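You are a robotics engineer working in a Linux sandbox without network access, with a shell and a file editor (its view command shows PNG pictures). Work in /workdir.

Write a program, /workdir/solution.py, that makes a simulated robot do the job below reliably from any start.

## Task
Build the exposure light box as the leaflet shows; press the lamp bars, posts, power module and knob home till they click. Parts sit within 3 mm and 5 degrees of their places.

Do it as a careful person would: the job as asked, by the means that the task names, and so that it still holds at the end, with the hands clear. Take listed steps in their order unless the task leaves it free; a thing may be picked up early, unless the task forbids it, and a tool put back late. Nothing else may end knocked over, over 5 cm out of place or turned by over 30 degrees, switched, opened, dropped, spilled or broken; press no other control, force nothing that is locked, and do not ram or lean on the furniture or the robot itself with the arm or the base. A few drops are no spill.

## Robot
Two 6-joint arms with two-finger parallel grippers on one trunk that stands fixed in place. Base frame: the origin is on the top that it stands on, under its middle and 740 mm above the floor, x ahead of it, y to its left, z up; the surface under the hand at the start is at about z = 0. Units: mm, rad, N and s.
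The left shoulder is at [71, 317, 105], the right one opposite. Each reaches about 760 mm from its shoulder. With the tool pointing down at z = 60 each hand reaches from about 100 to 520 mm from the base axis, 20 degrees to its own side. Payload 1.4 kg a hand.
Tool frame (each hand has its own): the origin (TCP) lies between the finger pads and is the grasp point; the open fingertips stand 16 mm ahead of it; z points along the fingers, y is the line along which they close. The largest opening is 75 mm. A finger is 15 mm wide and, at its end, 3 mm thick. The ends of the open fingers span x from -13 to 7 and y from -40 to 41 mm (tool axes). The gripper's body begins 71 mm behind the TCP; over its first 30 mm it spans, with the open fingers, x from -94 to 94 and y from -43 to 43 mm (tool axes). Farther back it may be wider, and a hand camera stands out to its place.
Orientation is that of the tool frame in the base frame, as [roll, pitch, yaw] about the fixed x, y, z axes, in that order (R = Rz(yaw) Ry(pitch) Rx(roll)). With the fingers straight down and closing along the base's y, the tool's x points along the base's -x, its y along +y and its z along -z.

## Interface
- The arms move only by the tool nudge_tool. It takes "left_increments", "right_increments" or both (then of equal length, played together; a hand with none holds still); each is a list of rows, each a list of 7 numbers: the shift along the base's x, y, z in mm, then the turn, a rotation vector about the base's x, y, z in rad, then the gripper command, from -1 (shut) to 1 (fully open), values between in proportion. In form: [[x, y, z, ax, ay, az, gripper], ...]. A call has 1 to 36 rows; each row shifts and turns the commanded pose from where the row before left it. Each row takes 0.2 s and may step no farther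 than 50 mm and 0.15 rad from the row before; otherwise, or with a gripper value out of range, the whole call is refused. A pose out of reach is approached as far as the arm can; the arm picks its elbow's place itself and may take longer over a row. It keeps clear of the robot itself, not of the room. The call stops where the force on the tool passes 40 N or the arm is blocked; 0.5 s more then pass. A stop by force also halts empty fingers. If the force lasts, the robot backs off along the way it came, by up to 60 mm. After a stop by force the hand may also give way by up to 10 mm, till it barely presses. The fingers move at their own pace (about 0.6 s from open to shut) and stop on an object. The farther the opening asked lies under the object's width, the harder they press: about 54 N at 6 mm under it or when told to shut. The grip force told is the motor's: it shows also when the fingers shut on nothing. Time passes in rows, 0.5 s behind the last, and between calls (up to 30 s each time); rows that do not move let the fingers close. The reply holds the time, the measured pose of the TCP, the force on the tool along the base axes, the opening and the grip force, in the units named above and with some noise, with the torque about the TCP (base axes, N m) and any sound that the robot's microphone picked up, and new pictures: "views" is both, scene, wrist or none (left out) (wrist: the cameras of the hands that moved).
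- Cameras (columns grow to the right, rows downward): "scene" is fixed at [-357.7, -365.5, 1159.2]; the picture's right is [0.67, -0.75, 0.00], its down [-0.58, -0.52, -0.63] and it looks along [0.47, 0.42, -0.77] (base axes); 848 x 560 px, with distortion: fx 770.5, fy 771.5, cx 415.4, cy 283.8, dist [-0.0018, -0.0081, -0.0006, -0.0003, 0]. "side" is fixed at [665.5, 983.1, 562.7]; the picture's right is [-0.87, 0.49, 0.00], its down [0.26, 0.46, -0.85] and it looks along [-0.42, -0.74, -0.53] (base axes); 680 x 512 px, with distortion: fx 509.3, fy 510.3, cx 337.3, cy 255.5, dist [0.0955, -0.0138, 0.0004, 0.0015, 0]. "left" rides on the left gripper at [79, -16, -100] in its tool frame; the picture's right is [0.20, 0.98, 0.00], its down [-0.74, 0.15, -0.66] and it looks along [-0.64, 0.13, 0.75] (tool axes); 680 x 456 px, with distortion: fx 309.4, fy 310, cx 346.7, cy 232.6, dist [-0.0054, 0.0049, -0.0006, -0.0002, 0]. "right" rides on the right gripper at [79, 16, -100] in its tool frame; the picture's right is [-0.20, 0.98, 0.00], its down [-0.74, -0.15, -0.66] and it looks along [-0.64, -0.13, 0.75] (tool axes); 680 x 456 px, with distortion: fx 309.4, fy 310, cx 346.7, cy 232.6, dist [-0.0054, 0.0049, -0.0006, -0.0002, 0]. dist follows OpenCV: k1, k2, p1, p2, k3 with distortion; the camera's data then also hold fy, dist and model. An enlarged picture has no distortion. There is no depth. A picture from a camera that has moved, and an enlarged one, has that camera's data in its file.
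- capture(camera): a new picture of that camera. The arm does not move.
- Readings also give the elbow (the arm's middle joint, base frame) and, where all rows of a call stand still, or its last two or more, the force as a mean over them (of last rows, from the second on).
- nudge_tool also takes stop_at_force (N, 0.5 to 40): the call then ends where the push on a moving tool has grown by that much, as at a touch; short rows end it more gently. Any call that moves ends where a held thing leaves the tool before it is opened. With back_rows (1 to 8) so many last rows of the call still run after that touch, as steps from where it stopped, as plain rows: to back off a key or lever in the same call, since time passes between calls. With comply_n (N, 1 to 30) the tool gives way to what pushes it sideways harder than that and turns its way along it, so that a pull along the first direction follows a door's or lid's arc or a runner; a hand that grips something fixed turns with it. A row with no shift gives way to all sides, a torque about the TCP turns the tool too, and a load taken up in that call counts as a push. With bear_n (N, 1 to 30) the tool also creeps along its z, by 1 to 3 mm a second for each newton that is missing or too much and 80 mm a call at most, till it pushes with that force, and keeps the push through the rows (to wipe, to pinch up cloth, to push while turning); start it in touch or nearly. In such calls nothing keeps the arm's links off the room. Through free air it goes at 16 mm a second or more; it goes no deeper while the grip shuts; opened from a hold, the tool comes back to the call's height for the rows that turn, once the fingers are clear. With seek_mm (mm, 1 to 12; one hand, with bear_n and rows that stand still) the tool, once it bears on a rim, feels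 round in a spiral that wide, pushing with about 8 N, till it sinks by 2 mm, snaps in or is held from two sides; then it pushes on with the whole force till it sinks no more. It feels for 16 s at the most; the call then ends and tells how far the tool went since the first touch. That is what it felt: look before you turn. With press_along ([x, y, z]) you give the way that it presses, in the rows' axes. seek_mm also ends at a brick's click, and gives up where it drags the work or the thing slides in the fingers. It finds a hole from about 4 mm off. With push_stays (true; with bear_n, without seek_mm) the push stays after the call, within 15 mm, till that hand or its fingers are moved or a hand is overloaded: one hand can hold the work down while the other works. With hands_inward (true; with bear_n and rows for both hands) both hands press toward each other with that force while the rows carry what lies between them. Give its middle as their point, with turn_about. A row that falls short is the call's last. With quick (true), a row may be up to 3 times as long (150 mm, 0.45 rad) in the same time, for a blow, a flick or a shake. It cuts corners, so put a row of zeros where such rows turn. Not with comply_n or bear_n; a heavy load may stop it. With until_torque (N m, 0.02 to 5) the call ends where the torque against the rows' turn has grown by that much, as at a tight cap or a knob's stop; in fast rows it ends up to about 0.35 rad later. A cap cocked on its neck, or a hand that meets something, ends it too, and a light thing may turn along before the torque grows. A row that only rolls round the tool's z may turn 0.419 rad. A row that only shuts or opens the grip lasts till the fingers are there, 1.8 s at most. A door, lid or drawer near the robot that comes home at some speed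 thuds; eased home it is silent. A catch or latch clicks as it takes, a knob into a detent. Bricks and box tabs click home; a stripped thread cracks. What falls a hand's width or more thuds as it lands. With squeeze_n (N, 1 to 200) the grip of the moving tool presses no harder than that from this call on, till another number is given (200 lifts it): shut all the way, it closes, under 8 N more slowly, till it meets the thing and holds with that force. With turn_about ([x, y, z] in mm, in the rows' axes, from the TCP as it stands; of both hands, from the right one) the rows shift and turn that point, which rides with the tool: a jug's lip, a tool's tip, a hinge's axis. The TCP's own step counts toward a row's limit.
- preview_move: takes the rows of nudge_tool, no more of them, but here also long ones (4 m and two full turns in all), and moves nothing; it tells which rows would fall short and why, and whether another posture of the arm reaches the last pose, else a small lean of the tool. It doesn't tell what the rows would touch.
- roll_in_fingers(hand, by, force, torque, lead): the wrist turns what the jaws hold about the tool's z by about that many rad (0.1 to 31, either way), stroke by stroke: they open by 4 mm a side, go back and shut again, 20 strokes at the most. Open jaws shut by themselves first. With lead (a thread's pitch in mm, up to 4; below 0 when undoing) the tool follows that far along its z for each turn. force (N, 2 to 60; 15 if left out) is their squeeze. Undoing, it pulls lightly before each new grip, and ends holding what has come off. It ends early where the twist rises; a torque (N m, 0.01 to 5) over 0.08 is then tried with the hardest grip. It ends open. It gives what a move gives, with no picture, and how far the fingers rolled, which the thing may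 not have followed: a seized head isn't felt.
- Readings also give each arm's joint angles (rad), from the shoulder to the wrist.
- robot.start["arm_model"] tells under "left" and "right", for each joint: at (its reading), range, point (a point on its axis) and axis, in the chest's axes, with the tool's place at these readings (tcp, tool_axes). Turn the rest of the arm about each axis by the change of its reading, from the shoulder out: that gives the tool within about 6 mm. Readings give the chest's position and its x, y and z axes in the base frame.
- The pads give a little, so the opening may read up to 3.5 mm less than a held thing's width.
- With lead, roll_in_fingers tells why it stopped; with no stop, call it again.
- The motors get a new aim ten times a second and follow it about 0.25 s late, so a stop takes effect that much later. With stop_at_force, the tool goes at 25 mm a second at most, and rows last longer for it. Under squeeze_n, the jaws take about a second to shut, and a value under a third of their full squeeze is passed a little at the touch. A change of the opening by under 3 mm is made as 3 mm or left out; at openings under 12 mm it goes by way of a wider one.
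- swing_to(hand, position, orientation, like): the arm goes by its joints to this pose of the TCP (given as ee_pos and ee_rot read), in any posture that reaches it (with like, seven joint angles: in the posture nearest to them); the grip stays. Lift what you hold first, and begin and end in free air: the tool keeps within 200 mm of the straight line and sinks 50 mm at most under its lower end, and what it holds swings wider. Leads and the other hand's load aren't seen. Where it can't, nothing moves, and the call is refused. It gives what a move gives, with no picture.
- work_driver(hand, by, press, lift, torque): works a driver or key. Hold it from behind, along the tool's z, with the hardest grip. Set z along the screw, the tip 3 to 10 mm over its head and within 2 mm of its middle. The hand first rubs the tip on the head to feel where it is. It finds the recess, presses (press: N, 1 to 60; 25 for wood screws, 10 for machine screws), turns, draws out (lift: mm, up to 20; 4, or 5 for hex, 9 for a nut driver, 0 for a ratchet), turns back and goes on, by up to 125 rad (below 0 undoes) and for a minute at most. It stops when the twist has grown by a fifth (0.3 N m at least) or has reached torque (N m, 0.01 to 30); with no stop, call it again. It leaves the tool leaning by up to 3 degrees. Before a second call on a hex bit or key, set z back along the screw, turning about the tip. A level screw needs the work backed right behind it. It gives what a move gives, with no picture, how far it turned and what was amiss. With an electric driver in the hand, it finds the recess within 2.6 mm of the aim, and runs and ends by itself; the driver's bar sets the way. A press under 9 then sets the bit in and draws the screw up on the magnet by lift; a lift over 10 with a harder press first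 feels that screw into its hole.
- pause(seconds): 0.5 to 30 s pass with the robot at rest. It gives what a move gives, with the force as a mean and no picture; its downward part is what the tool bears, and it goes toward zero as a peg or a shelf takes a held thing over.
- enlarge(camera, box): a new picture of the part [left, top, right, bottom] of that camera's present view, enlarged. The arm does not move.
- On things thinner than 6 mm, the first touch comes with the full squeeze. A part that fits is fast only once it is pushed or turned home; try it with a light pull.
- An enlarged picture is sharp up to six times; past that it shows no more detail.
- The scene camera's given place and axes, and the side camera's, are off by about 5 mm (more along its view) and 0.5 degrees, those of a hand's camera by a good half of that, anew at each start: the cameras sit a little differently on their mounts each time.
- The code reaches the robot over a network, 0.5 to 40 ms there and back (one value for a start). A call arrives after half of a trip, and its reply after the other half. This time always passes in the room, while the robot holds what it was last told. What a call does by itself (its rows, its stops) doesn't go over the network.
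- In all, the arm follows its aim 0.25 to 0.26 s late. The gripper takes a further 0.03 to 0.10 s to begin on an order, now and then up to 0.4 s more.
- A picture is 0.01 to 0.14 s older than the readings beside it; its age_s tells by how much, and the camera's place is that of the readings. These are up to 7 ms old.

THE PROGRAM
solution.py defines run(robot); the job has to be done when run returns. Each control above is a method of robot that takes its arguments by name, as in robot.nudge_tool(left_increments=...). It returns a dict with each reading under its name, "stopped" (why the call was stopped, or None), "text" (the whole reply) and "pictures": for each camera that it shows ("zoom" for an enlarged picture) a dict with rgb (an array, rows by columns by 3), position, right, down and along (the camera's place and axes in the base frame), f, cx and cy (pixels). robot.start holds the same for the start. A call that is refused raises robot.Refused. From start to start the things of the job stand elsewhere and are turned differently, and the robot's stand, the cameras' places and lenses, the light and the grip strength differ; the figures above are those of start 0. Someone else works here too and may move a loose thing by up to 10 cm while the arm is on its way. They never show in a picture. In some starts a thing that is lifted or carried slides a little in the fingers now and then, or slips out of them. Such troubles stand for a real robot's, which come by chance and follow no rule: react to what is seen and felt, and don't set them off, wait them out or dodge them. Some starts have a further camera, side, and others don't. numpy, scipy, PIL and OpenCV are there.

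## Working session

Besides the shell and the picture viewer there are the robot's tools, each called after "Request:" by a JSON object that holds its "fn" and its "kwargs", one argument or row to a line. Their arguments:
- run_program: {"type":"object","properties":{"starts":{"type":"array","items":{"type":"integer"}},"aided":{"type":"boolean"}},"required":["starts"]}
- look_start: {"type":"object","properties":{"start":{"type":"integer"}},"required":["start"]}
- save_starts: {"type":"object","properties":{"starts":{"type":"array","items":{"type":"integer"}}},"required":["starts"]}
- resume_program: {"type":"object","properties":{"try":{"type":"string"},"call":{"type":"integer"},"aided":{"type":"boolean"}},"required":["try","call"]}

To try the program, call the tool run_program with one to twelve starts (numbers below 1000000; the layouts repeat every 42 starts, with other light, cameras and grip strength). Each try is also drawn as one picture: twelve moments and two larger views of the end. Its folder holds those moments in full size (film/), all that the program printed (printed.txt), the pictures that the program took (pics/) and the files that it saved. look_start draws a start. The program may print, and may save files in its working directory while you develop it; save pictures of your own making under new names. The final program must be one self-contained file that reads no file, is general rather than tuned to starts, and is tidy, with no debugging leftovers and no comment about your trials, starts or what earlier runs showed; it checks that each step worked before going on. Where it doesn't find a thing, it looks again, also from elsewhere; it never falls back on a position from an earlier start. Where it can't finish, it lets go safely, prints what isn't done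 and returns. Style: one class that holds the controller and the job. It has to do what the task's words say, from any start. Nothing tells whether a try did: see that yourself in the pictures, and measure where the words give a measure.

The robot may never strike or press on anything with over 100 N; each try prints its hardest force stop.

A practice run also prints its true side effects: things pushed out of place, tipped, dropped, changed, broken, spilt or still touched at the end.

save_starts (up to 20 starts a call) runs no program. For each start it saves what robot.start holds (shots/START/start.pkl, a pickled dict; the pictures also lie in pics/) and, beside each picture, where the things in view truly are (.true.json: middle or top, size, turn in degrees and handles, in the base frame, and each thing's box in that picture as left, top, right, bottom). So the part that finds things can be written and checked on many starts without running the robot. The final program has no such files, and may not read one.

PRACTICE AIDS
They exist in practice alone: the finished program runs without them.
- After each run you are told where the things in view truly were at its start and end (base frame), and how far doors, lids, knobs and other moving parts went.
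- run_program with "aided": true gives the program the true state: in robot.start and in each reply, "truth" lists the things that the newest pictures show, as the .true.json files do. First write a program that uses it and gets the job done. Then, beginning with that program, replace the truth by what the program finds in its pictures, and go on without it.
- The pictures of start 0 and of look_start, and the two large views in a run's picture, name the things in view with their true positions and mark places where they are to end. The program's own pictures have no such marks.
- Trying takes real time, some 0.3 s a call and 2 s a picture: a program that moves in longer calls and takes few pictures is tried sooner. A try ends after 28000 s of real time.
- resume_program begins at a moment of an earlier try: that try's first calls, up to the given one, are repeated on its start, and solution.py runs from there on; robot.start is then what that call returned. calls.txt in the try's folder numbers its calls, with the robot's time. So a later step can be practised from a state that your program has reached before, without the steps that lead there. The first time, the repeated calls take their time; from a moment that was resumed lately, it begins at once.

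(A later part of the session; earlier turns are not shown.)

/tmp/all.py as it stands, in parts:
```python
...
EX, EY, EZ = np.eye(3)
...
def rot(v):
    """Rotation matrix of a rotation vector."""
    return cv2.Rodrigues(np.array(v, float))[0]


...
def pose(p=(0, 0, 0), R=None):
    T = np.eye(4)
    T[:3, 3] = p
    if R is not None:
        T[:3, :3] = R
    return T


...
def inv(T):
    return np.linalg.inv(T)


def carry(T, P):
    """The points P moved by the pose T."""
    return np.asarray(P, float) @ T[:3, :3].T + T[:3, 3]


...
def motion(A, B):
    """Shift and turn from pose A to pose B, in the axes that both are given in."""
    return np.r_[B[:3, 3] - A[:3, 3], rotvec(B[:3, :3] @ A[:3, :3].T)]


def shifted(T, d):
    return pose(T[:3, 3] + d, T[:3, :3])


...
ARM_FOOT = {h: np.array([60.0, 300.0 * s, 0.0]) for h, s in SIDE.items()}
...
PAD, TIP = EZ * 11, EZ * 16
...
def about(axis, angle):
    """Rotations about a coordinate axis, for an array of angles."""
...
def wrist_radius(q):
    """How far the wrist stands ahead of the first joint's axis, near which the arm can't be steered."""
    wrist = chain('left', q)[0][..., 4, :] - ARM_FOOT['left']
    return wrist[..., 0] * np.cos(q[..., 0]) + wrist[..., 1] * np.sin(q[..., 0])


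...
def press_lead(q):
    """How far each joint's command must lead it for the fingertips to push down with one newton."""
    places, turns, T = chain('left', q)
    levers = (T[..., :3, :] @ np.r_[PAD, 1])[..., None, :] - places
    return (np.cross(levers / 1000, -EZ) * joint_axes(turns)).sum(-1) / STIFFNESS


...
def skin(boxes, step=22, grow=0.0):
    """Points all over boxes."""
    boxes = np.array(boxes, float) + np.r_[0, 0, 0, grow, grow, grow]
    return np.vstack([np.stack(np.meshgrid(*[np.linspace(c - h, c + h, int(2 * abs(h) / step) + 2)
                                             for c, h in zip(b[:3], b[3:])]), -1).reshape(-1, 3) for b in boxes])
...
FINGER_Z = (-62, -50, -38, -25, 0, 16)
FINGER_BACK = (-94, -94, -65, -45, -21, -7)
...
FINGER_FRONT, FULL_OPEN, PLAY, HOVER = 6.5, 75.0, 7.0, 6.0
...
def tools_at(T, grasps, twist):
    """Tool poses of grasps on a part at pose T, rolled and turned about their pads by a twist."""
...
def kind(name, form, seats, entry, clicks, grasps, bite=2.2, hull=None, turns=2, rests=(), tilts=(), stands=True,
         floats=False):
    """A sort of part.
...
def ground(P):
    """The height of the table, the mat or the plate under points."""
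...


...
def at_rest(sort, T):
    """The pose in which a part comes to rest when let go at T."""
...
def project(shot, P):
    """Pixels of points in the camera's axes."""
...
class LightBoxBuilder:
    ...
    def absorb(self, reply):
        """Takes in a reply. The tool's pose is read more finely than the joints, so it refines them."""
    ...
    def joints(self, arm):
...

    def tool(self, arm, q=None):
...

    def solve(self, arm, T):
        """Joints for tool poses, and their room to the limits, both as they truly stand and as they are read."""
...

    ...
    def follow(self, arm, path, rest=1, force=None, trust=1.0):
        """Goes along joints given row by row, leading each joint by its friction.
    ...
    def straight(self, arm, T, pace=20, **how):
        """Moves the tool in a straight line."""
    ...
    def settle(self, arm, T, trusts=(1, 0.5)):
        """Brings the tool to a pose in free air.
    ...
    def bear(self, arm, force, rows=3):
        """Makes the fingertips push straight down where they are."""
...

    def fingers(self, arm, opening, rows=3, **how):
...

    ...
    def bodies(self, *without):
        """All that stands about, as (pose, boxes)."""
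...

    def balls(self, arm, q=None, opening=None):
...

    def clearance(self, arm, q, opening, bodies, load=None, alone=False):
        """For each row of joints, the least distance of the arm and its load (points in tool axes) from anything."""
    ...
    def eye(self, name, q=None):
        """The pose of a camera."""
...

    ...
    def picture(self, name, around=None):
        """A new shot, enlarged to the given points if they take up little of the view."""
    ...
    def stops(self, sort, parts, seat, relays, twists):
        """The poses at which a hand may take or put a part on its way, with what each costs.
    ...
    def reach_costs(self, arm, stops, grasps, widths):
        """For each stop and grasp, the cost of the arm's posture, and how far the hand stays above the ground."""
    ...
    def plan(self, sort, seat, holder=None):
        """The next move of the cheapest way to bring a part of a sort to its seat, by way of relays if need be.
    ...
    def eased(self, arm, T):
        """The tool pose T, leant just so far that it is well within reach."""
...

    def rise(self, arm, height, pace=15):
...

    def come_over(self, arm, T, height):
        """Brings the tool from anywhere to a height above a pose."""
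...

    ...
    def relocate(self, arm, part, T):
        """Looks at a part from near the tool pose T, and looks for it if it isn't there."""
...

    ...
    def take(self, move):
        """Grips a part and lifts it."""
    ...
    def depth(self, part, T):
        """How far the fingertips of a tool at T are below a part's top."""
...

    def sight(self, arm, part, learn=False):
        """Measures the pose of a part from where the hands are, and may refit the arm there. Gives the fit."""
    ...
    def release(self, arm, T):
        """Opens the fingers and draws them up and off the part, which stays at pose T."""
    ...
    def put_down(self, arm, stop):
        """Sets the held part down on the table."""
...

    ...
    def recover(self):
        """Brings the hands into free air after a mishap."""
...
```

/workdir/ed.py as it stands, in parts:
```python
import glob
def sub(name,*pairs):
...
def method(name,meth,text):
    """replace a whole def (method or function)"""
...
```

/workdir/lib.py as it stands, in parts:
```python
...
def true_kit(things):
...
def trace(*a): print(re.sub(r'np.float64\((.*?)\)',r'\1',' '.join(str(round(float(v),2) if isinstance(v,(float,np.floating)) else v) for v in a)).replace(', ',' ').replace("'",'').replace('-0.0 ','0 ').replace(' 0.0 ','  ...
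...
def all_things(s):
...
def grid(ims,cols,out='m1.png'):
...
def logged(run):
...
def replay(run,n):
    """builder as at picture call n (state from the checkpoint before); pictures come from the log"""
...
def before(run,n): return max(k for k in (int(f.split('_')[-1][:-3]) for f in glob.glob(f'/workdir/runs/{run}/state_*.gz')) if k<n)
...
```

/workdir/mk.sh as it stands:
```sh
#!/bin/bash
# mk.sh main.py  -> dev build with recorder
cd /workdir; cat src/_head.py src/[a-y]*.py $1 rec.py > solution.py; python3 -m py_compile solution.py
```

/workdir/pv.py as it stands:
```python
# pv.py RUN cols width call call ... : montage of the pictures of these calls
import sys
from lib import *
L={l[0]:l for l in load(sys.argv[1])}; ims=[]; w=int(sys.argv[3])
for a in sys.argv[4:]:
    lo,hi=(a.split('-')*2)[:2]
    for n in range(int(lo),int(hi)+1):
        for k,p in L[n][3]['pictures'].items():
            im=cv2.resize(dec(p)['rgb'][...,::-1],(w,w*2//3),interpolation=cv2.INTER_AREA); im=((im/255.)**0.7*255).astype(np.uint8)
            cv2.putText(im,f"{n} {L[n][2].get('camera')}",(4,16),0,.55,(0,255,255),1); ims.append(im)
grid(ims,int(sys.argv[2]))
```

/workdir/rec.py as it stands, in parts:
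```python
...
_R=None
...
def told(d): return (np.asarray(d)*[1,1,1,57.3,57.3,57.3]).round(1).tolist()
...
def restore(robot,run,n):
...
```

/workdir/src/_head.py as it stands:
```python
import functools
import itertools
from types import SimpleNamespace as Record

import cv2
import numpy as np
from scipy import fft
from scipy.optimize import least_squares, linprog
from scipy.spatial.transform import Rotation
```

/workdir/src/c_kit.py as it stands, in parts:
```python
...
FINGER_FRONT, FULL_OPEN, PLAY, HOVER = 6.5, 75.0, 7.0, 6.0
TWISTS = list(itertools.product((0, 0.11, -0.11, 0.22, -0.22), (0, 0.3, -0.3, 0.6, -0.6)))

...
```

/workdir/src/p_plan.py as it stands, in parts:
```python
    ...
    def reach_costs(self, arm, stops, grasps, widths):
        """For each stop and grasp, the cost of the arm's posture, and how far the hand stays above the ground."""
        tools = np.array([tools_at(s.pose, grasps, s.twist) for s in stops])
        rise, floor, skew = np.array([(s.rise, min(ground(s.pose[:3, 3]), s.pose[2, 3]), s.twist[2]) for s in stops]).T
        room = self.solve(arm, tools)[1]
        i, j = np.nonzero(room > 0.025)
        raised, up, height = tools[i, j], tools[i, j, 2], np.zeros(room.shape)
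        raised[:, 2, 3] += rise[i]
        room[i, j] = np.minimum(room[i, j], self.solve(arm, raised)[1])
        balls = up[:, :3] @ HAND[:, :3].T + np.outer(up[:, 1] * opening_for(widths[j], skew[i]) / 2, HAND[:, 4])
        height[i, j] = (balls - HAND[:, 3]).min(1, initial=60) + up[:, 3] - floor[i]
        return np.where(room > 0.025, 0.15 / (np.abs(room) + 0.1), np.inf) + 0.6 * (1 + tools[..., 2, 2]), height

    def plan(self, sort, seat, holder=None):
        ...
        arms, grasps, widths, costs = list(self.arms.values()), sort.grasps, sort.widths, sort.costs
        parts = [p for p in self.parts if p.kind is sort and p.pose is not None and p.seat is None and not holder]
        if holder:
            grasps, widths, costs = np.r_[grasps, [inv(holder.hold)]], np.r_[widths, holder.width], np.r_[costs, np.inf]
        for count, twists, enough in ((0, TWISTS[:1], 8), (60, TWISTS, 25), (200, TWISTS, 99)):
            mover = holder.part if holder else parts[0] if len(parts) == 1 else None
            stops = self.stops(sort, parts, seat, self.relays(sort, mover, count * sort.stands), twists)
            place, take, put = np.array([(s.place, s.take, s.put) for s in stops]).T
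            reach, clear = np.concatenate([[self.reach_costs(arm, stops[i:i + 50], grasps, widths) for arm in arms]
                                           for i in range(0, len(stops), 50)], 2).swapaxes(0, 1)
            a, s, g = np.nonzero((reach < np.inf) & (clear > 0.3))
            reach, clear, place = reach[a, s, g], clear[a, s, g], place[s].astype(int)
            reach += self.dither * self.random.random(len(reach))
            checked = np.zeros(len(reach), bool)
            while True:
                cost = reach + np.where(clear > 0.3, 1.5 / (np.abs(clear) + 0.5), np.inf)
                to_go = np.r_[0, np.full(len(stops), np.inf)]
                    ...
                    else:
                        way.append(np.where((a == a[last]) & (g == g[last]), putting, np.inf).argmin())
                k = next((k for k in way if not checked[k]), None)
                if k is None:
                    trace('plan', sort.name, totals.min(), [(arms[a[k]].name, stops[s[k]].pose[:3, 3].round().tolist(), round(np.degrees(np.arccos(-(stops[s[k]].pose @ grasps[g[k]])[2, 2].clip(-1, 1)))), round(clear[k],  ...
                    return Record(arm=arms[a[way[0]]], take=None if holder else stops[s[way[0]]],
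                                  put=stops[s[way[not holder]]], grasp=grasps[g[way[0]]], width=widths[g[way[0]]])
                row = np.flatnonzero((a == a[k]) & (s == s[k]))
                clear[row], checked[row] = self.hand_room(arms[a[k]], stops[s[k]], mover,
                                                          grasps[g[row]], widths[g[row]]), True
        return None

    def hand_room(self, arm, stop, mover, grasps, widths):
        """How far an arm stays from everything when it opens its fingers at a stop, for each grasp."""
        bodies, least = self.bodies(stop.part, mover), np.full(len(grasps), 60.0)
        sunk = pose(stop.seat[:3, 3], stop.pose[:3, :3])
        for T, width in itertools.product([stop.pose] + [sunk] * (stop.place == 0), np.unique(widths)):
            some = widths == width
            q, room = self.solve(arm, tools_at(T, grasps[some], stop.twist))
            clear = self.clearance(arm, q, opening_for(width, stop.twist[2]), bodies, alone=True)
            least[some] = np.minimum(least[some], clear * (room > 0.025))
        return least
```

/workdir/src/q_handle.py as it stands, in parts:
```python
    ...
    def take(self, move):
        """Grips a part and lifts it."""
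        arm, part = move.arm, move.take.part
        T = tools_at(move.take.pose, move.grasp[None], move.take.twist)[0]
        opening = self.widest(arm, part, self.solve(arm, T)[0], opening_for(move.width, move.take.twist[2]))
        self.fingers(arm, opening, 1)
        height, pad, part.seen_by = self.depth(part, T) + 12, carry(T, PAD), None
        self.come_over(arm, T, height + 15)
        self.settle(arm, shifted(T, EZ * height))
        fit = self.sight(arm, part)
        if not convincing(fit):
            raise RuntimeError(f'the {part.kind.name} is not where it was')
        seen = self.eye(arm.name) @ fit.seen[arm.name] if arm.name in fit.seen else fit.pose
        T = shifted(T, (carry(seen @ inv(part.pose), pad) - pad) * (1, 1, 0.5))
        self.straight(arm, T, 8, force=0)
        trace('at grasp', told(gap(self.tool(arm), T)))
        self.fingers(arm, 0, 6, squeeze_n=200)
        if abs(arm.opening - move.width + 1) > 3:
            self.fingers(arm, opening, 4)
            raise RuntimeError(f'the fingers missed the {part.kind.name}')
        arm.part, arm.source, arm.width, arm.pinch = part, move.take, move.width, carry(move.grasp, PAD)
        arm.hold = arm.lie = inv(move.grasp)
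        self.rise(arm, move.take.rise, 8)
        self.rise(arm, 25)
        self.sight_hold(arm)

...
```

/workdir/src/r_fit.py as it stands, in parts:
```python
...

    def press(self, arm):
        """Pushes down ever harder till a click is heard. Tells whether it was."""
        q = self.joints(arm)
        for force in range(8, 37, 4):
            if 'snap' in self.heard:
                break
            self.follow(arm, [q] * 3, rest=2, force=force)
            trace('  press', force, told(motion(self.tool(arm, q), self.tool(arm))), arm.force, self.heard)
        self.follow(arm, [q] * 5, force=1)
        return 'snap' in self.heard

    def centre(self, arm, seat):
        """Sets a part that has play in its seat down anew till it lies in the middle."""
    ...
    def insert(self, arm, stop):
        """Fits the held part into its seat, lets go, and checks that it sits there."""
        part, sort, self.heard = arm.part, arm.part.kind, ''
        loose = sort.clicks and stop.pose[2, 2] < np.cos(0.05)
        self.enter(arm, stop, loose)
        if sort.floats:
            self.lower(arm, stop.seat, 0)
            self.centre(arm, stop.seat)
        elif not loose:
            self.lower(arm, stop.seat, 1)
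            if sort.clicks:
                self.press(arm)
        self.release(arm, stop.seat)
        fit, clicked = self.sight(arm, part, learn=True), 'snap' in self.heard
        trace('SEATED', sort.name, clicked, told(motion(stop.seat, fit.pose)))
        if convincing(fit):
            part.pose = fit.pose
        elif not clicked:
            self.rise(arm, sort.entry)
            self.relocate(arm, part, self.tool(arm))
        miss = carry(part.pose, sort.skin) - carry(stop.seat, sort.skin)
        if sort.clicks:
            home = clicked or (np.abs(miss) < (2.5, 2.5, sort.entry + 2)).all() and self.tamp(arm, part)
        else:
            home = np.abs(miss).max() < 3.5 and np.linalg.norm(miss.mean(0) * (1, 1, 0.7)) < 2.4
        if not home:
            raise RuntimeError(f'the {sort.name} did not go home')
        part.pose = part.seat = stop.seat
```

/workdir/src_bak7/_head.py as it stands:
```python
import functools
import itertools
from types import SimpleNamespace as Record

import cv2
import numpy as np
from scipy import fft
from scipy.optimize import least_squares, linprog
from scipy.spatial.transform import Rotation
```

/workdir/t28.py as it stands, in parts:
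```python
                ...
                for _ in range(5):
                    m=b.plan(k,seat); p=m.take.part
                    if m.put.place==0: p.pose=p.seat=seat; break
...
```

```bash
cd /workdir && ./tr.sh 023_start11 850 910; python3 - <<'E'
from lib import *
for run,h,ns in (('023_start11','left',range(864,890)),('023_start10','right',range(1008,1015)),('023_start10','left',range(1008,1015)),('023_start13','right',range(221,227))):
    L=logged(run); print(run,[(n,L[n][3].get(h+'_opening')) for n in ns if h+'_increments' in L[n][2]])
E
python3 pv.py 023_start11 3 520 863-866 882-885
```

```text
[853 t1285] sight .9 .83 [s153:.99 l108:.96 r167:.99 s99:.53] moved [-.5 0 .1 0 -.2 .1] true ([.3 -.2 -.4] -.3 0)
[853 t1285] SEATED short wall False [-.5 0 .1 0 -.2 .1]
[853 t1285] plan glass top 12.07 [(left [-350.0 58.0 9.0] 50 3.1 [-.11 0 -.3]) (left [.0 0 102.0] 50 12.7 .0)]
[857 t1292] inspect glass top [540] .95 .86 [s533:.95 s504:.97 l355:.94] moved [.2 .4 0 0 0 .0] true ([.7 .1 .2] -.4 0)
[857 t1292] plan glass top 12.08 [(left [-350.0 59.0 9.0] 50 3.1 [-.11 0 -.3]) (left [.0 0 102.0] 50 12.7 .0)]
[866 t1301] sight .9 .9 [s478:.94 s404:.97 r292:.89 l280:.76] moved [-.7 -.6 -.3 0 0 .0] true ([0 -.6 -.1] -.4 0)
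[867 t1305] at grasp [2.1 -.1 -.1 .4 .4 -.0]
[869 t1309] MISHAP RuntimeError(the fingers missed the glass top)
[872 t1314] plan glass top 12.26 [(left [-350.0 59.0 9.0] 50 3.1 [-.11 0 -.3]) (left [.0 0 102.0] 50 12.7 .0)]
[876 t1317] inspect glass top [480] .86 .83 [s533:.94 s544:.96 l357:.58] moved [-.6 2.9 1.2 0 0 -.3] true ([.3 -.7 1.4] .3 0)
[876 t1317] plan glass top 13.45 [(left [-350.0 62.0 10.0] 50 6.2 [.0 0 .6]) (left [.0 0 102.0] 50 12.7 .0)]
[885 t1328] sight .91 .86 [s526:.94 s511:.96 l395:.89 r258:.78] moved [.0 .7 -1.3 0 0 -.0] true ([.4 0 .1] .3 0)
[886 t1332] at grasp [2.0 .6 .4 -.1 .5 -.0]
[888 t1336] MISHAP RuntimeError(the fingers missed the glass top)
[891 t1341] plan glass top 13.66 [(left [-350.0 62.0 10.0] 50 7.7 [.0 0 .6]) (left [.0 0 102.0] 50 13.5 .0)]
[895 t1344] inspect glass top [463] .91 .87 [s515:.93 s396:.94 l357:.86] moved [-.6 1.0 -.8 0 0 .2] true ([-.2 .3 .6] .5 0)
[895 t1344] plan glass top 13.64 [(left [-351.0 63.0 10.0] 50 5.4 [.0 0 .6]) (left [.0 0 102.0] 50 12.7 .0)]
[904 t1355] sight .91 .87 [s525:.94 s511:.95 l400:.89 r206:.79] moved [-.2 -.5 -.6 0 0 .0] true ([-.4 -.2 .0] .5 0)
[905 t1358] at grasp [1.4 -1.8 -.2 .2 0 .1]
[907 t1363] MISHAP RuntimeError(the fingers missed the glass top)
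[910 t1368] plan glass top 13.55 [(left [-351.0 63.0 10.0] 50 6.9 [.0 0 .6]) (left [.0 0 102.0] 50 13.5 .0)]
023_start11 [(867, 33.8), (868, 0.0), (869, 34.0), (870, 34.0), (871, 34.0), (873, 34.0), (877, 52.9), (878, 52.9), (879, 52.9), (880, 52.9), (881, 52.9), (886, 52.9), (887, 0.0), (888, 53.3), (889, 53.3)]
023_start10 []
023_start10 [(1011, 74.9), (1012, 0.0), (1013, 74.9), (1014, 74.9)]
023_start13 [(223, 50.0), (224, 0.0), (225, 48.9)]
```

View /workdir/m1.png

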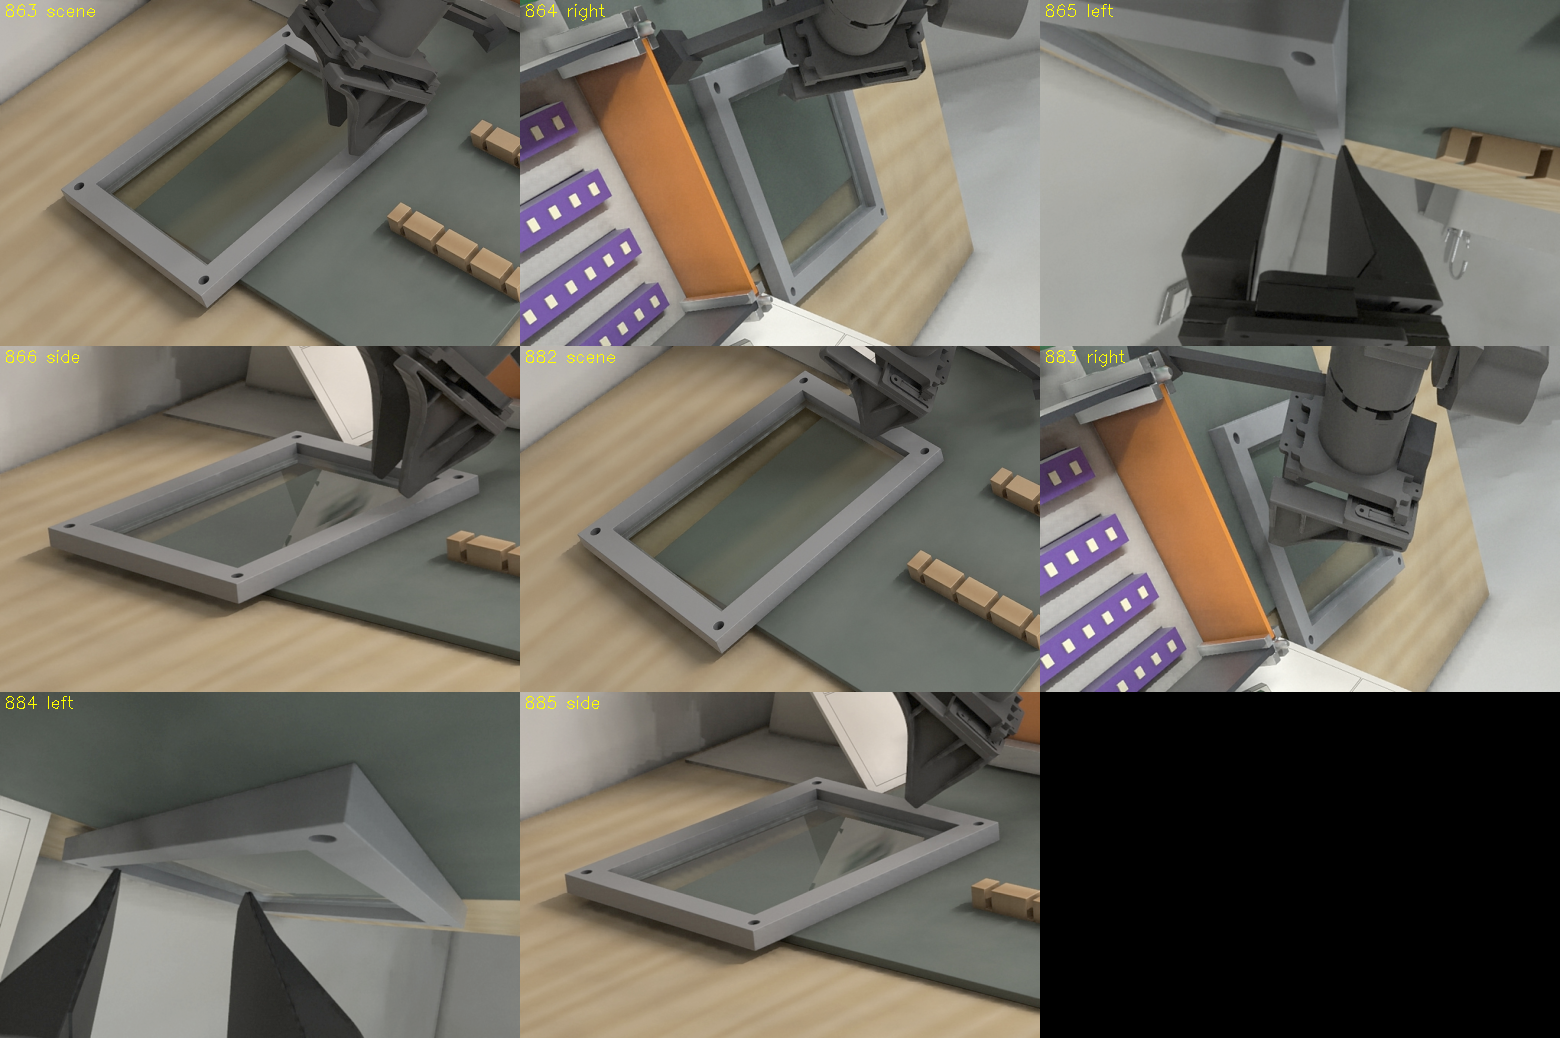

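```bash
cd /workdir && cat > t47.py <<'E'
from lib import *
ims=[]
for n in (866,885):
    b=replay('023_start11',n); arm=b.arms['left']; part=next(p for p in b.parts if p.kind.name=='glass top')
    m=b.plan(part.kind,part.kind.seats[0]); print('grasp pad',carry(m.grasp,PAD),'tipcorner',carry(m.grasp,[[-7,0,16],[6.5,0,16],[-21,0,0],[-45,0,-25]]), 'tool z',m.grasp[:3,2])
    fit=b.sight(arm,part); seen=b.eye('left')@fit.seen['left']; print('hand cam says',told(motion(part.pose,seen)), carry(seen@inv(part.pose),carry(b.tool(arm),PAD))-carry(b.tool(arm),PAD))
    for s in b.shots:
        if s.name in('scene','side'):
            C=fit.seen[s.name]@inv(seen)@b.tool(arm); k=4
            uv=project(s,carry(C,PAD)); M=np.array([[k,0,300-uv[0]*k],[0,k,380-uv[1]*k]])
            im=cv2.warpAffine(((s.image[...,::-1]/255.)**.6*255).astype(np.uint8),M,(600,600),flags=cv2.INTER_CUBIC)
            for sd in (1,-1):
                P=[(x,sd*arm.opening/2,z) for x,z in zip(FINGER_BACK,FINGER_Z)]+[(6.5,sd*arm.opening/2,z) for z in(16,-60)]
                cv2.polylines(im,[(np.c_[project(s,carry(C,P)),np.ones(len(P))]@M.T).astype(np.int32)],False,(0,255,255),1)
            ims.append(im)
grid(ims,2)
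E
python3 t47.py | cut -c1-250
```

```text
plan glass top 12.08 [(left [-350.0 59.0 9.0] 50 3.1 [-0.11 0 -0.3]) (left [0.0 0 102.0] 50 12.7 0.0)]
grasp pad [ 40.  -80.5  12.5] tipcorner [[ 31.67 -80.5   14.65]
 [ 40.35 -80.5    4.31]
 [ 34.93 -80.5   35.66]
 [ 38.65 -80.5   70.11]] tool z [-0.77  0.   -0.64]
sight 0.9 0.9 [(side 478 0.94 [0.8 0.4 0.5]) (scene 403 0.97 [0.1 0.5 0.1]) (right 292 0.9 [0.1 0 -0.5]) (left 280 0.75 [-1.2 -1.6 0.3])] reg [(scene [-0.5 0 -0.4] 2) (right [-0.7 -1.7 0.3] 163) (left [0.0 0 0.0] 0) (side [0.0 0 0.0] 0)] moved [-0.6 
hand cam says [-1.9, -2.1, -0.1, -0.1, 0.0, 0.2] [-1.6  -1.95  0.09]
plan glass top 13.45 [(left [-350.0 62.0 10.0] 50 6.2 [0.0 0 0.6]) (left [0.0 0 102.0] 50 12.7 0.0)]
grasp pad [-105.5   26.    12.5] tipcorner [[-105.5    17.67   14.65]
 [-105.5    26.35    4.31]
 [-105.5    20.93   35.66]
 [-105.5    24.65   70.11]] tool z [ 0.   -0.77 -0.64]
sight 0.91 0.86 [(side 526 0.94 [0.6 0.8 0.1]) (scene 511 0.96 [-0.4 0.2 0.3]) (left 396 0.88 [-1.6 -1.1 0.1]) (right 258 0.78 [0.1 0 -0.4])] reg [(scene [0.0 0 0.0] 0) (right [-0.8 -1.7 0.5] 161) (left [0.0 0 0.0] 0) (side [0.0 0 0.0] 0)] moved [0.0
hand cam says [-1.5, -0.3, -1.2, 0.0, -0.0, 0.0] [-1.54 -0.31 -1.16]
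```

View /workdir/m1.png

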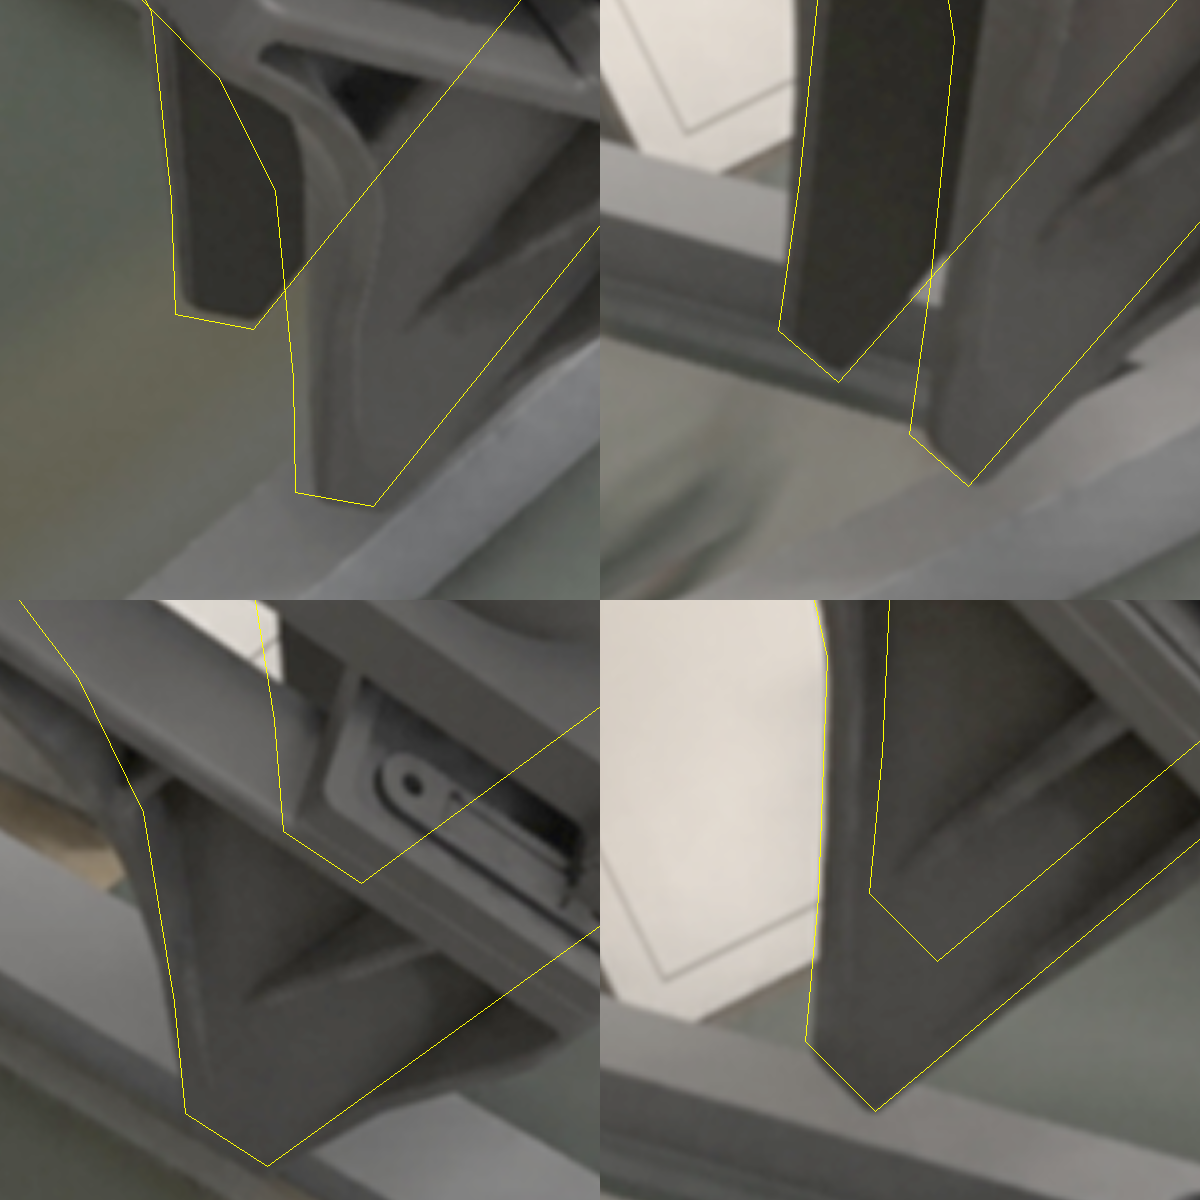

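```bash
cd /workdir && sed -i 's/m=b.plan(k,seat); p=m.take.part/m=b.plan(k,seat)\n                    if not m: raise RuntimeError(k.name)\n                    p=m.take.part/' t28.py && (python3 t28.py $(seq 0 14) > /tmp/a.txt 2>&1 & python3 t28.py $(seq 15 29) > /tmp/b.txt 2>&1; wait); cat /tmp/a.txt /tmp/b.txt | grep -v time | sed 's/ \[array.*//' | tr '\n' '~' | sed 's/~\([0-9]\)/\n\1/g; s/~/\n   /g' | cut -c1-170; python3 - <<'E'
from lib import *
for s in range(30):
    th=all_things(s); K=inv(true_kit(th)); o=[]
    for t in th:
        c=carry(K,t['centre']); far=min(np.linalg.norm(np.array(t['centre'])-f) for f in ARM_FOOT.values())
        if t['name']=='glass top' and np.linalg.norm(c[:2]-(-290,9))>8 or t['name']=='pressure lid' and np.linalg.norm(c[:2]-(254,25))>8 or far>600 or t['tilt']>20: o.append((t['name'],c[:2].round().tolist(),round(far),t['tilt']))
    if o: print(s,o)
E
```

```text
0
     long wall 9.0 l -290,-143 lean10 c17.3 p[0, 0, 0] | l 0,80 lean19 c20.7 p7.5
1
     lamp bar 6.5 l 431,-51 lean40 c1.4 p[0.11, 0.0, 0.0] | l 0,-54 lean40 c2.0 p0.0
2
     lamp bar 17.8 r 465,-14 lean10 c5.3 p[0.11, 0.0, 0.0] | r 325,-304 lean59 c0.3 p7 | r 325,-304 lean0 c7.8 p4 | r 0,-54 lean0 c2.8 p0.0
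3
4
5
6
7
8
9
10
11
     glass top 10.9 l -350,59 lean50 c1.8 p[-0.22, 0.0, 0.0] | l 0,0 lean50 c12.7 p0.0
12
13
     lamp bar 14.5 r 486,-81 lean36 c2.0 p[0.22, 0.0, 0.3] | r 0,-54 lean40 c2.0 p0.0
     long wall 8.4 r -290,-143 lean30 c16.4 p[0, 0, 0] | r 0,80 lean32 c19.7 p6.2
14
15
16
17
     lamp bar 7.5 r 489,7 lean14 c9.0 p[0, 0, 0] | r 325,-304 lean10 c5.5 p4 | l 325,-304 lean0 c7.8 p4 | l 0,-54 lean0 c2.8 p0.0
18
19
20
21
22
23
24
25
     long wall 8.1 l -290,-143 lean60 c4.6 p[0, 0, 0] | l 0,80 lean61 c4.3 p4.9
26
27
     lamp bar 7.8 r 384,91 lean20 c4.9 p[0, 0, 0] | r 246,-189 lean20 c4.9 p4 | l 246,-189 lean0 c7.8 p4 | l 0,-54 lean0 c2.8 p0.0
28
     lamp bar 13.0 l 455,-211 lean0 c6.6 p[0, 0, 0] | l 305,-342 lean58 c0.9 p7 | l 305,-342 lean0 c7.8 p4 | l 0,-54 lean0 c2.8 p0.0
29
   
1 [('glass top', [-353.0, 45.0], 597, 0)]
2 [('lamp bar', [473.0, -12.0], 573, 90)]
5 [('glass top', [-331.0, 25.0], 432, 0), ('pressure lid', [358.0, 96.0], 426, 0)]
6 [('corner post', [395.0, -11.0], 601, 0)]
7 [('pressure lid', [295.0, 47.0], 519, 0)]
9 [('glass top', [-368.0, 39.0], 490, 0)]
11 [('long wall', [-290.0, -109.0], 606, 0), ('glass top', [-350.0, 59.0], 755, 0)]
13 [('lamp bar', [487.0, -81.0], 614, 5)]
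14 [('timer knob', [147.0, -249.0], 311, 86)]
17 [('glass top', [-355.0, 58.0], 636, 0)]
18 [('glass top', [-355.0, 51.0], 620, 0)]
22 [('lamp bar', [346.0, -232.0], 307, 22)]
25 [('glass top', [-290.0, 9.0], 663, 0)]
27 [('glass top', [-361.0, 40.0], 541, 0)]
28 [('lamp bar', [463.0, -210.0], 259, 90)]
```

```bash
cd /workdir && cat > t48.py <<'E'
from lib import *
b=restore(None,'023_start0',259); sort=b.kinds[0]; m=b.plan(sort,sort.seats[3]); arm=m.arm; part=m.take.part
T=tools_at(m.take.pose,m.grasp[None],m.take.twist)[0]; print(T, b.depth(part,T))
for h in (0,10,20,30,40,50):
    q,room=b.solve(arm,b.eased(arm,shifted(T,EZ*h))); P,r,_=b.balls(arm,q[None],31)
    print(h,q,room,b.clearance(arm,q[None],31,b.bodies()),b.clearance(arm,q[None],31,[]),wrist_radius(q))
b=restore(None,'023_start10',before('023_start10',290)); b.absorb(logged('023_start10')[287][3]); arm=b.arms['right']; q=b.joints(arm)
for f in (24,28): print(f*press_lead(q),told(motion(b.tool(arm),b.tool(arm,q+f*press_lead(q)))))
E
python3 t48.py; grep -h snap runs/023_start*/trace.txt | awk '{print $4}' | sort -n | uniq -c
```

```text
plan lamp bar 5.52 [(right [467.0 -116.0 5.0] 54 1.2 [0 0 0]) (right [0.0 -54.0 33.0] 50 1.9 0.0)]
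[[   0.14   -0.91   -0.38  473.54]
 [  -0.59   -0.38    0.71 -123.46]
 [  -0.79    0.13   -0.59   25.69]
 [   0.      0.      0.      1.  ]] 13.743037869772483
0 [ 0.3  -0.98  1.41  0.21 -0.01  0.19] 0.060946400739676276 [1.17] [1.17] 107.22816575689659
10 [ 0.3  -0.99  1.38  0.27 -0.01  0.18] 0.10015670122239695 [0.4] [0.4] 107.35789398529661
20 [ 0.29 -1.    1.34  0.31 -0.01  0.18] 0.1395938812541886 [1.01] [1.01] 107.48772469409083
30 [ 0.29 -1.01  1.3   0.36 -0.01  0.18] 0.17926272626627937 [1.38] [1.38] 107.61765751238012
40 [ 0.29 -1.01  1.26  0.4  -0.01  0.18] 0.2191725352442233 [-3.64] [-3.64] 107.74769207076359
50 [ 0.29 -1.01  1.22  0.44 -0.01  0.18] 0.25933596196189934 [-9.7] [-9.7] 107.8778280013321
[ 0.    0.18  0.12  0.33 -0.11 -0.  ] [117.7, -58.5, -163.4, -15.9, -32.9, -3.1]
[ 0.    0.21  0.14  0.39 -0.13 -0.  ] [141.3, -71.1, -181.5, -18.4, -38.5, -3.3]
      3 12
     12 16
     22 20
     10 24
      3 28
```

```bash
cd /workdir && cat > e_.py <<'E'
from ed import *
method('p_plan','hand_room','''
    def hand_room(self, arm, stop, mover, grasps, widths):
        """How far an arm stays from everything when it comes down to a stop and opens its fingers, for each grasp."""
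        bodies, least = self.bodies(stop.part, mover), np.full(len(grasps), 60.0)
        sunk, above = pose(stop.seat[:3, 3], stop.pose[:3, :3]), shifted(stop.pose, EZ * 45)
        for T, width in itertools.product([stop.pose, above] + [sunk] * (stop.place == 0), np.unique(widths)):
            some = widths == width
            q, room = self.solve(arm, tools_at(T, grasps[some], stop.twist))
            clear = self.clearance(arm, q, opening_for(width, stop.twist), bodies, alone=True)
            least[some] = np.minimum(least[some], np.where(room > 0.025, clear, 60 * (T is above)))
        return least
''')
method('c_kit','opening_for','''
def opening_for(width, twist=(0, 0, 0)):
    """The opening that clears a part's width, when the fingers meet it askew by a twist."""
    skew = np.linalg.norm(twist, axis=-1)
    return np.minimum(width / np.cos(skew) + 22 * np.tan(skew) + PLAY, FULL_OPEN)
''')
sub('p_plan',"""        rise, floor, skew = np.array([(s.rise, min(ground(s.pose[:3, 3]), s.pose[2, 3]), s.twist[2]) for s in stops]).T
        room = self.solve(arm, tools)[1]
""","""        rise, floor = np.array([(s.rise, min(ground(s.pose[:3, 3]), s.pose[2, 3])) for s in stops]).T
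        room, twist = self.solve(arm, tools)[1], np.array([s.twist for s in stops])
""","skew[i]","twist[i]")
sub('q_handle',"opening_for(move.width, move.take.twist[2])","opening_for(move.width, move.take.twist)",
"""        self.fingers(arm, 0, 6, squeeze_n=200)
""","""        if move.take.twist.any():
            self.bear(arm, BEAR)
        self.fingers(arm, 0, 6, squeeze_n=200)
        trace('shut', arm.opening, told(motion(T, self.tool(arm))))
        if move.take.twist.any():
            self.bear(arm, 0)
""")
method('r_fit','press','''
    def press(self, arm):
        """Pushes down ever harder, as far as the soft joints allow, till a click is heard. Tells whether it was."""
        q = self.joints(arm)
        for force in np.unique(np.minimum(np.arange(8, 37, 4), 0.31 / np.abs(press_lead(q)).max())):
            if 'snap' in self.heard:
                break
            self.follow(arm, [q] * 3, rest=2, force=force)
            trace('  press', force, told(motion(self.tool(arm, q), self.tool(arm))), arm.force, self.heard)
        self.follow(arm, [q] * 5, force=1)
        return 'snap' in self.heard
''')
method('r_fit','tamp','''
    def tamp(self, part):
        """Presses a part that lies in its seat home with shut fingertips. Tells whether it clicked."""
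        top = carry(part.pose, EZ * part.kind.skin[:, 2].max())
        leans = self.random.normal(size=(3000, 3)) * (0.2, 0.2, 0)
        spins = about(2, self.random.uniform(-np.pi, np.pi, len(leans))) @ rot(EY * np.pi)
        tools = np.array([pose(top - R @ TIP, R) for R in Rotation.from_rotvec(leans).as_matrix() @ spins])

        def best(arm):
            q, room = self.solve(arm, tools)
            cost = 0.15 / (room.clip(-0.09) + 0.1) + 4 * (leans ** 2).sum(1) + 100 * np.abs(press_lead(q)).max(1)
            few = np.argsort(cost)[:100]
            cost = cost[few] + 3 / self.clearance(arm, q[few], 0, self.bodies(part), alone=True).clip(0.01)
            return cost.min(), arm, tools[few[cost.argmin()]]

        _, arm, T = min(map(best, self.arms.values()), key=lambda option: option[0])
        self.fingers(arm, 0, 4)
        self.come_over(arm, T, 25)
        self.settle(arm, shifted(T, EZ * 8))
        self.straight(arm, shifted(T, -EZ * 3), 3, force=0)
        trace('tamp', arm.name, told(motion(T, self.tool(arm))), np.degrees(np.arccos(-T[2, 2])))
        clicked = self.press(arm)
        self.bear(arm, 0)
        self.rise(arm, 30, 8)
        return clicked
''')
sub('r_fit',"self.tamp(arm, part)","self.tamp(part)")
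sub('p_plan',"reach, clear = np.concatenate([[self.reach_costs(arm, stops[i:i + 50], grasps, widths) for arm in arms]","reach, clear = np.concatenate([[self.reach_costs(arm, stops[i:i + 50], grasps, widths) for arm in arms]")
sub('c_kit',"TWISTS = list(itertools.product((0, 0.11, -0.11, 0.22, -0.22), (0, 0.3, -0.3, 0.6, -0.6)))","BEAR = 4\nTWISTS = list(itertools.product((0, 0.1, -0.1, 0.2, -0.2, 0.3, -0.3), (0, 0.15, -0.15, 0.3, -0.3, 0.55, -0.55)))")
E
python3 e_.py; cat > e11.py <<'E'


def run(robot):
    global TWISTS,BEAR
    b=restore(robot,'023_start11',857); b.absorb(robot.start); sort=b.kinds[6]; part=next(p for p in b.parts if p.kind is sort)
    def say(*a):
        b.picture('scene')
        t=[(carry(b.K,t['centre']).round(1).tolist(),t['foot_top_z'],t['yaw'],t['tilt']) for t in _R.truth if t['name']==sort.name]
        trace('X',*a,t)
    for tw,f in (([(-.2,0),(-.25,0),(-.3,0)],0.01),([(-.2,0),(-.25,0),(-.3,0)],4),([(-.11,-.3),(-.15,-.3)],4),([(0,.6),(0,.5)],4),([(0,.6),(0,.5)],8)):
        TWISTS=[(0,0)]+tw; BEAR=f
        try:
            m=b.plan(sort,sort.seats[0]); b.relocate(m.arm,part,m.take.pose@m.grasp); m=b.plan(sort,sort.seats[0]); say('before',f)
            b.take(m); say('lifted',m.arm.force)
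            T=tools_at(m.take.pose,m.grasp[None],m.take.twist)[0]; b.straight(m.arm,T,5,force=0); b.release(m.arm,at_rest(sort,part.pose)); say('put')
        except Exception as e:
            trace('MISHAP',e); b.recover(); say('after')
            for arm in b.arms.values():
                if arm.part: b.put_down(arm,arm.source)
E
./mk.sh e11.py
```

```text
(no output)
```

Request:
{"fn": "resume_program", "kwargs": {
  "try": "023_start11",
  "call": 857,
  "aided": true
}}

```text
start 11: the program crashed; ended at 1321 s after 27 calls; force stops 0; side effects: none; picture: runs/024_start11/film.png
truly, at the start (base frame, mm): short wall middle [550.0, 560.0, 41.0], turned -127.0 degrees; short wall middle [577.0, 539.0, 41.0], turned -127.0 degrees; long wall middle [604.0, 519.0, 41.0], turned -127.0 degrees; long wall middle [631.0, 498.0, 41.0], turned -127.0 degrees; glass top middle [801.0, 444.0, 17.0], turned 50.0 degrees; pressure lid middle [409.0, -17.0, 28.0], turned -127.0 degrees; lamp bar middle [225.0, 129.0, 17.0], turned -127.0 degrees; lamp bar middle [106.0, -78.0, 13.0], turned 1.0 degrees; lamp bar middle [295.0, 76.0, 17.0], turned -127.0 degrees; lamp bar middle [100.0, 153.0, 8.0], turned 20.0 degrees; corner post middle [163.0, -6.0, 52.0], turned -127.0 degrees; corner post middle [207.0, -40.0, 52.0], turned -127.0 degrees; corner post middle [250.0, -73.0, 52.0], turned -127.0 degrees; corner post middle [294.0, -106.0, 52.0], turned -127.0 degrees; power module middle [339.0, 545.0, 12.0], turned 68.0 degrees; timer knob middle [346.0, 263.0, 19.0], turned -127.0 degrees
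truly, at the end (base frame, mm): short wall middle [607.0, 285.0, 63.0], turned 143.0 degrees; short wall middle [480.0, 118.0, 63.0], turned 143.0 degrees; long wall middle [607.0, 152.0, 63.0], turned -127.0 degrees; long wall middle [480.0, 250.0, 63.0], turned -127.0 degrees; glass top middle [787.0, 436.0, 17.0], turned 49.0 degrees; pressure lid middle [409.0, -17.0, 28.0], turned -127.0 degrees; lamp bar middle [586.0, 168.0, 36.0], turned 52.0 degrees; lamp bar middle [500.0, 233.0, 36.0], turned 53.0 degrees; lamp bar middle [558.0, 190.0, 36.0], turned 53.0 degrees; lamp bar middle [529.0, 212.0, 36.0], turned -128.0 degrees; corner post middle [671.0, 236.0, 62.0], turned -37.0 degrees; corner post middle [544.0, 69.0, 62.0], turned -128.0 degrees; corner post middle [543.0, 333.0, 62.0], turned -127.0 degrees; corner post middle [416.0, 166.0, 62.0], turned -127.0 degrees; power module middle [481.0, 317.0, 38.0], turned 53.0 degrees; timer knob middle [406.0, 218.0, 44.0], turned -146.0 degrees
Traceback (most recent call last):
  File "solution.py", line 1938, in run
    b.take(m); say('lifted',m.arm.force)
    ~~~~~~^^^
  File "solution.py", line 1646, in take
    self.sight_hold(arm)
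    ~~~~~~~~~~~~~~~^^^^^
  File "solution.py", line 1692, in sight_hold
    raise RuntimeError(f'the {part.kind.name} is not made out in the fingers')
RuntimeError: the glass top is not made out in the fingers

During handling of the above exception, another exception occurred:

Traceback (most recent call last):
  File "solution.py", line 1969, in run
    _R=_Rec(robot); _run(_R)
                    ~~~~^^^^
  File "solution.py", line 1941, in run
    trace('MISHAP',e); b.recover(); say('after')
                       ~~~~~~~~~^^
  File "solution.py", line 1880, in recover
    self.rise(arm, 40)
    ~~~~~~~~~^^^^^^^^^
  File "solution.py", line 1580, in rise
    self.straight(arm, shifted(self.tool(arm), EZ * height), pace)
    ~~~~~~~~~~~~~^^^^^^^^^^^^^^^^^^^^^^^^^^^^^^^^^^^^^^^^^^^^^^^^^
  File "solution.py", line 1037, in straight
    self.follow(arm, paced(arm.name, [begin, *q], pace), **how)
    ~~~~~~~~~~~^^^^^^^^^^^^^^^^^^^^^^^^^^^^^^^^^^^^^^^^^^^^^^^^
  File "solution.py", line 1024, in follow
    self.send(arm, aims + aims[-1:] * rest)
    ~~~~~~~~~^^^^^^^^^^^^^^^^^^^^^^^^^^^^^^
  File "solution.py", line 1011, in send
    raise RuntimeError(f'the {arm.name} arm was stopped: {stopped}')
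RuntimeError: the left arm was stopped: stopped in row 4 (left hand): the held thing left the tool; the commanded pose is now the measured one
```

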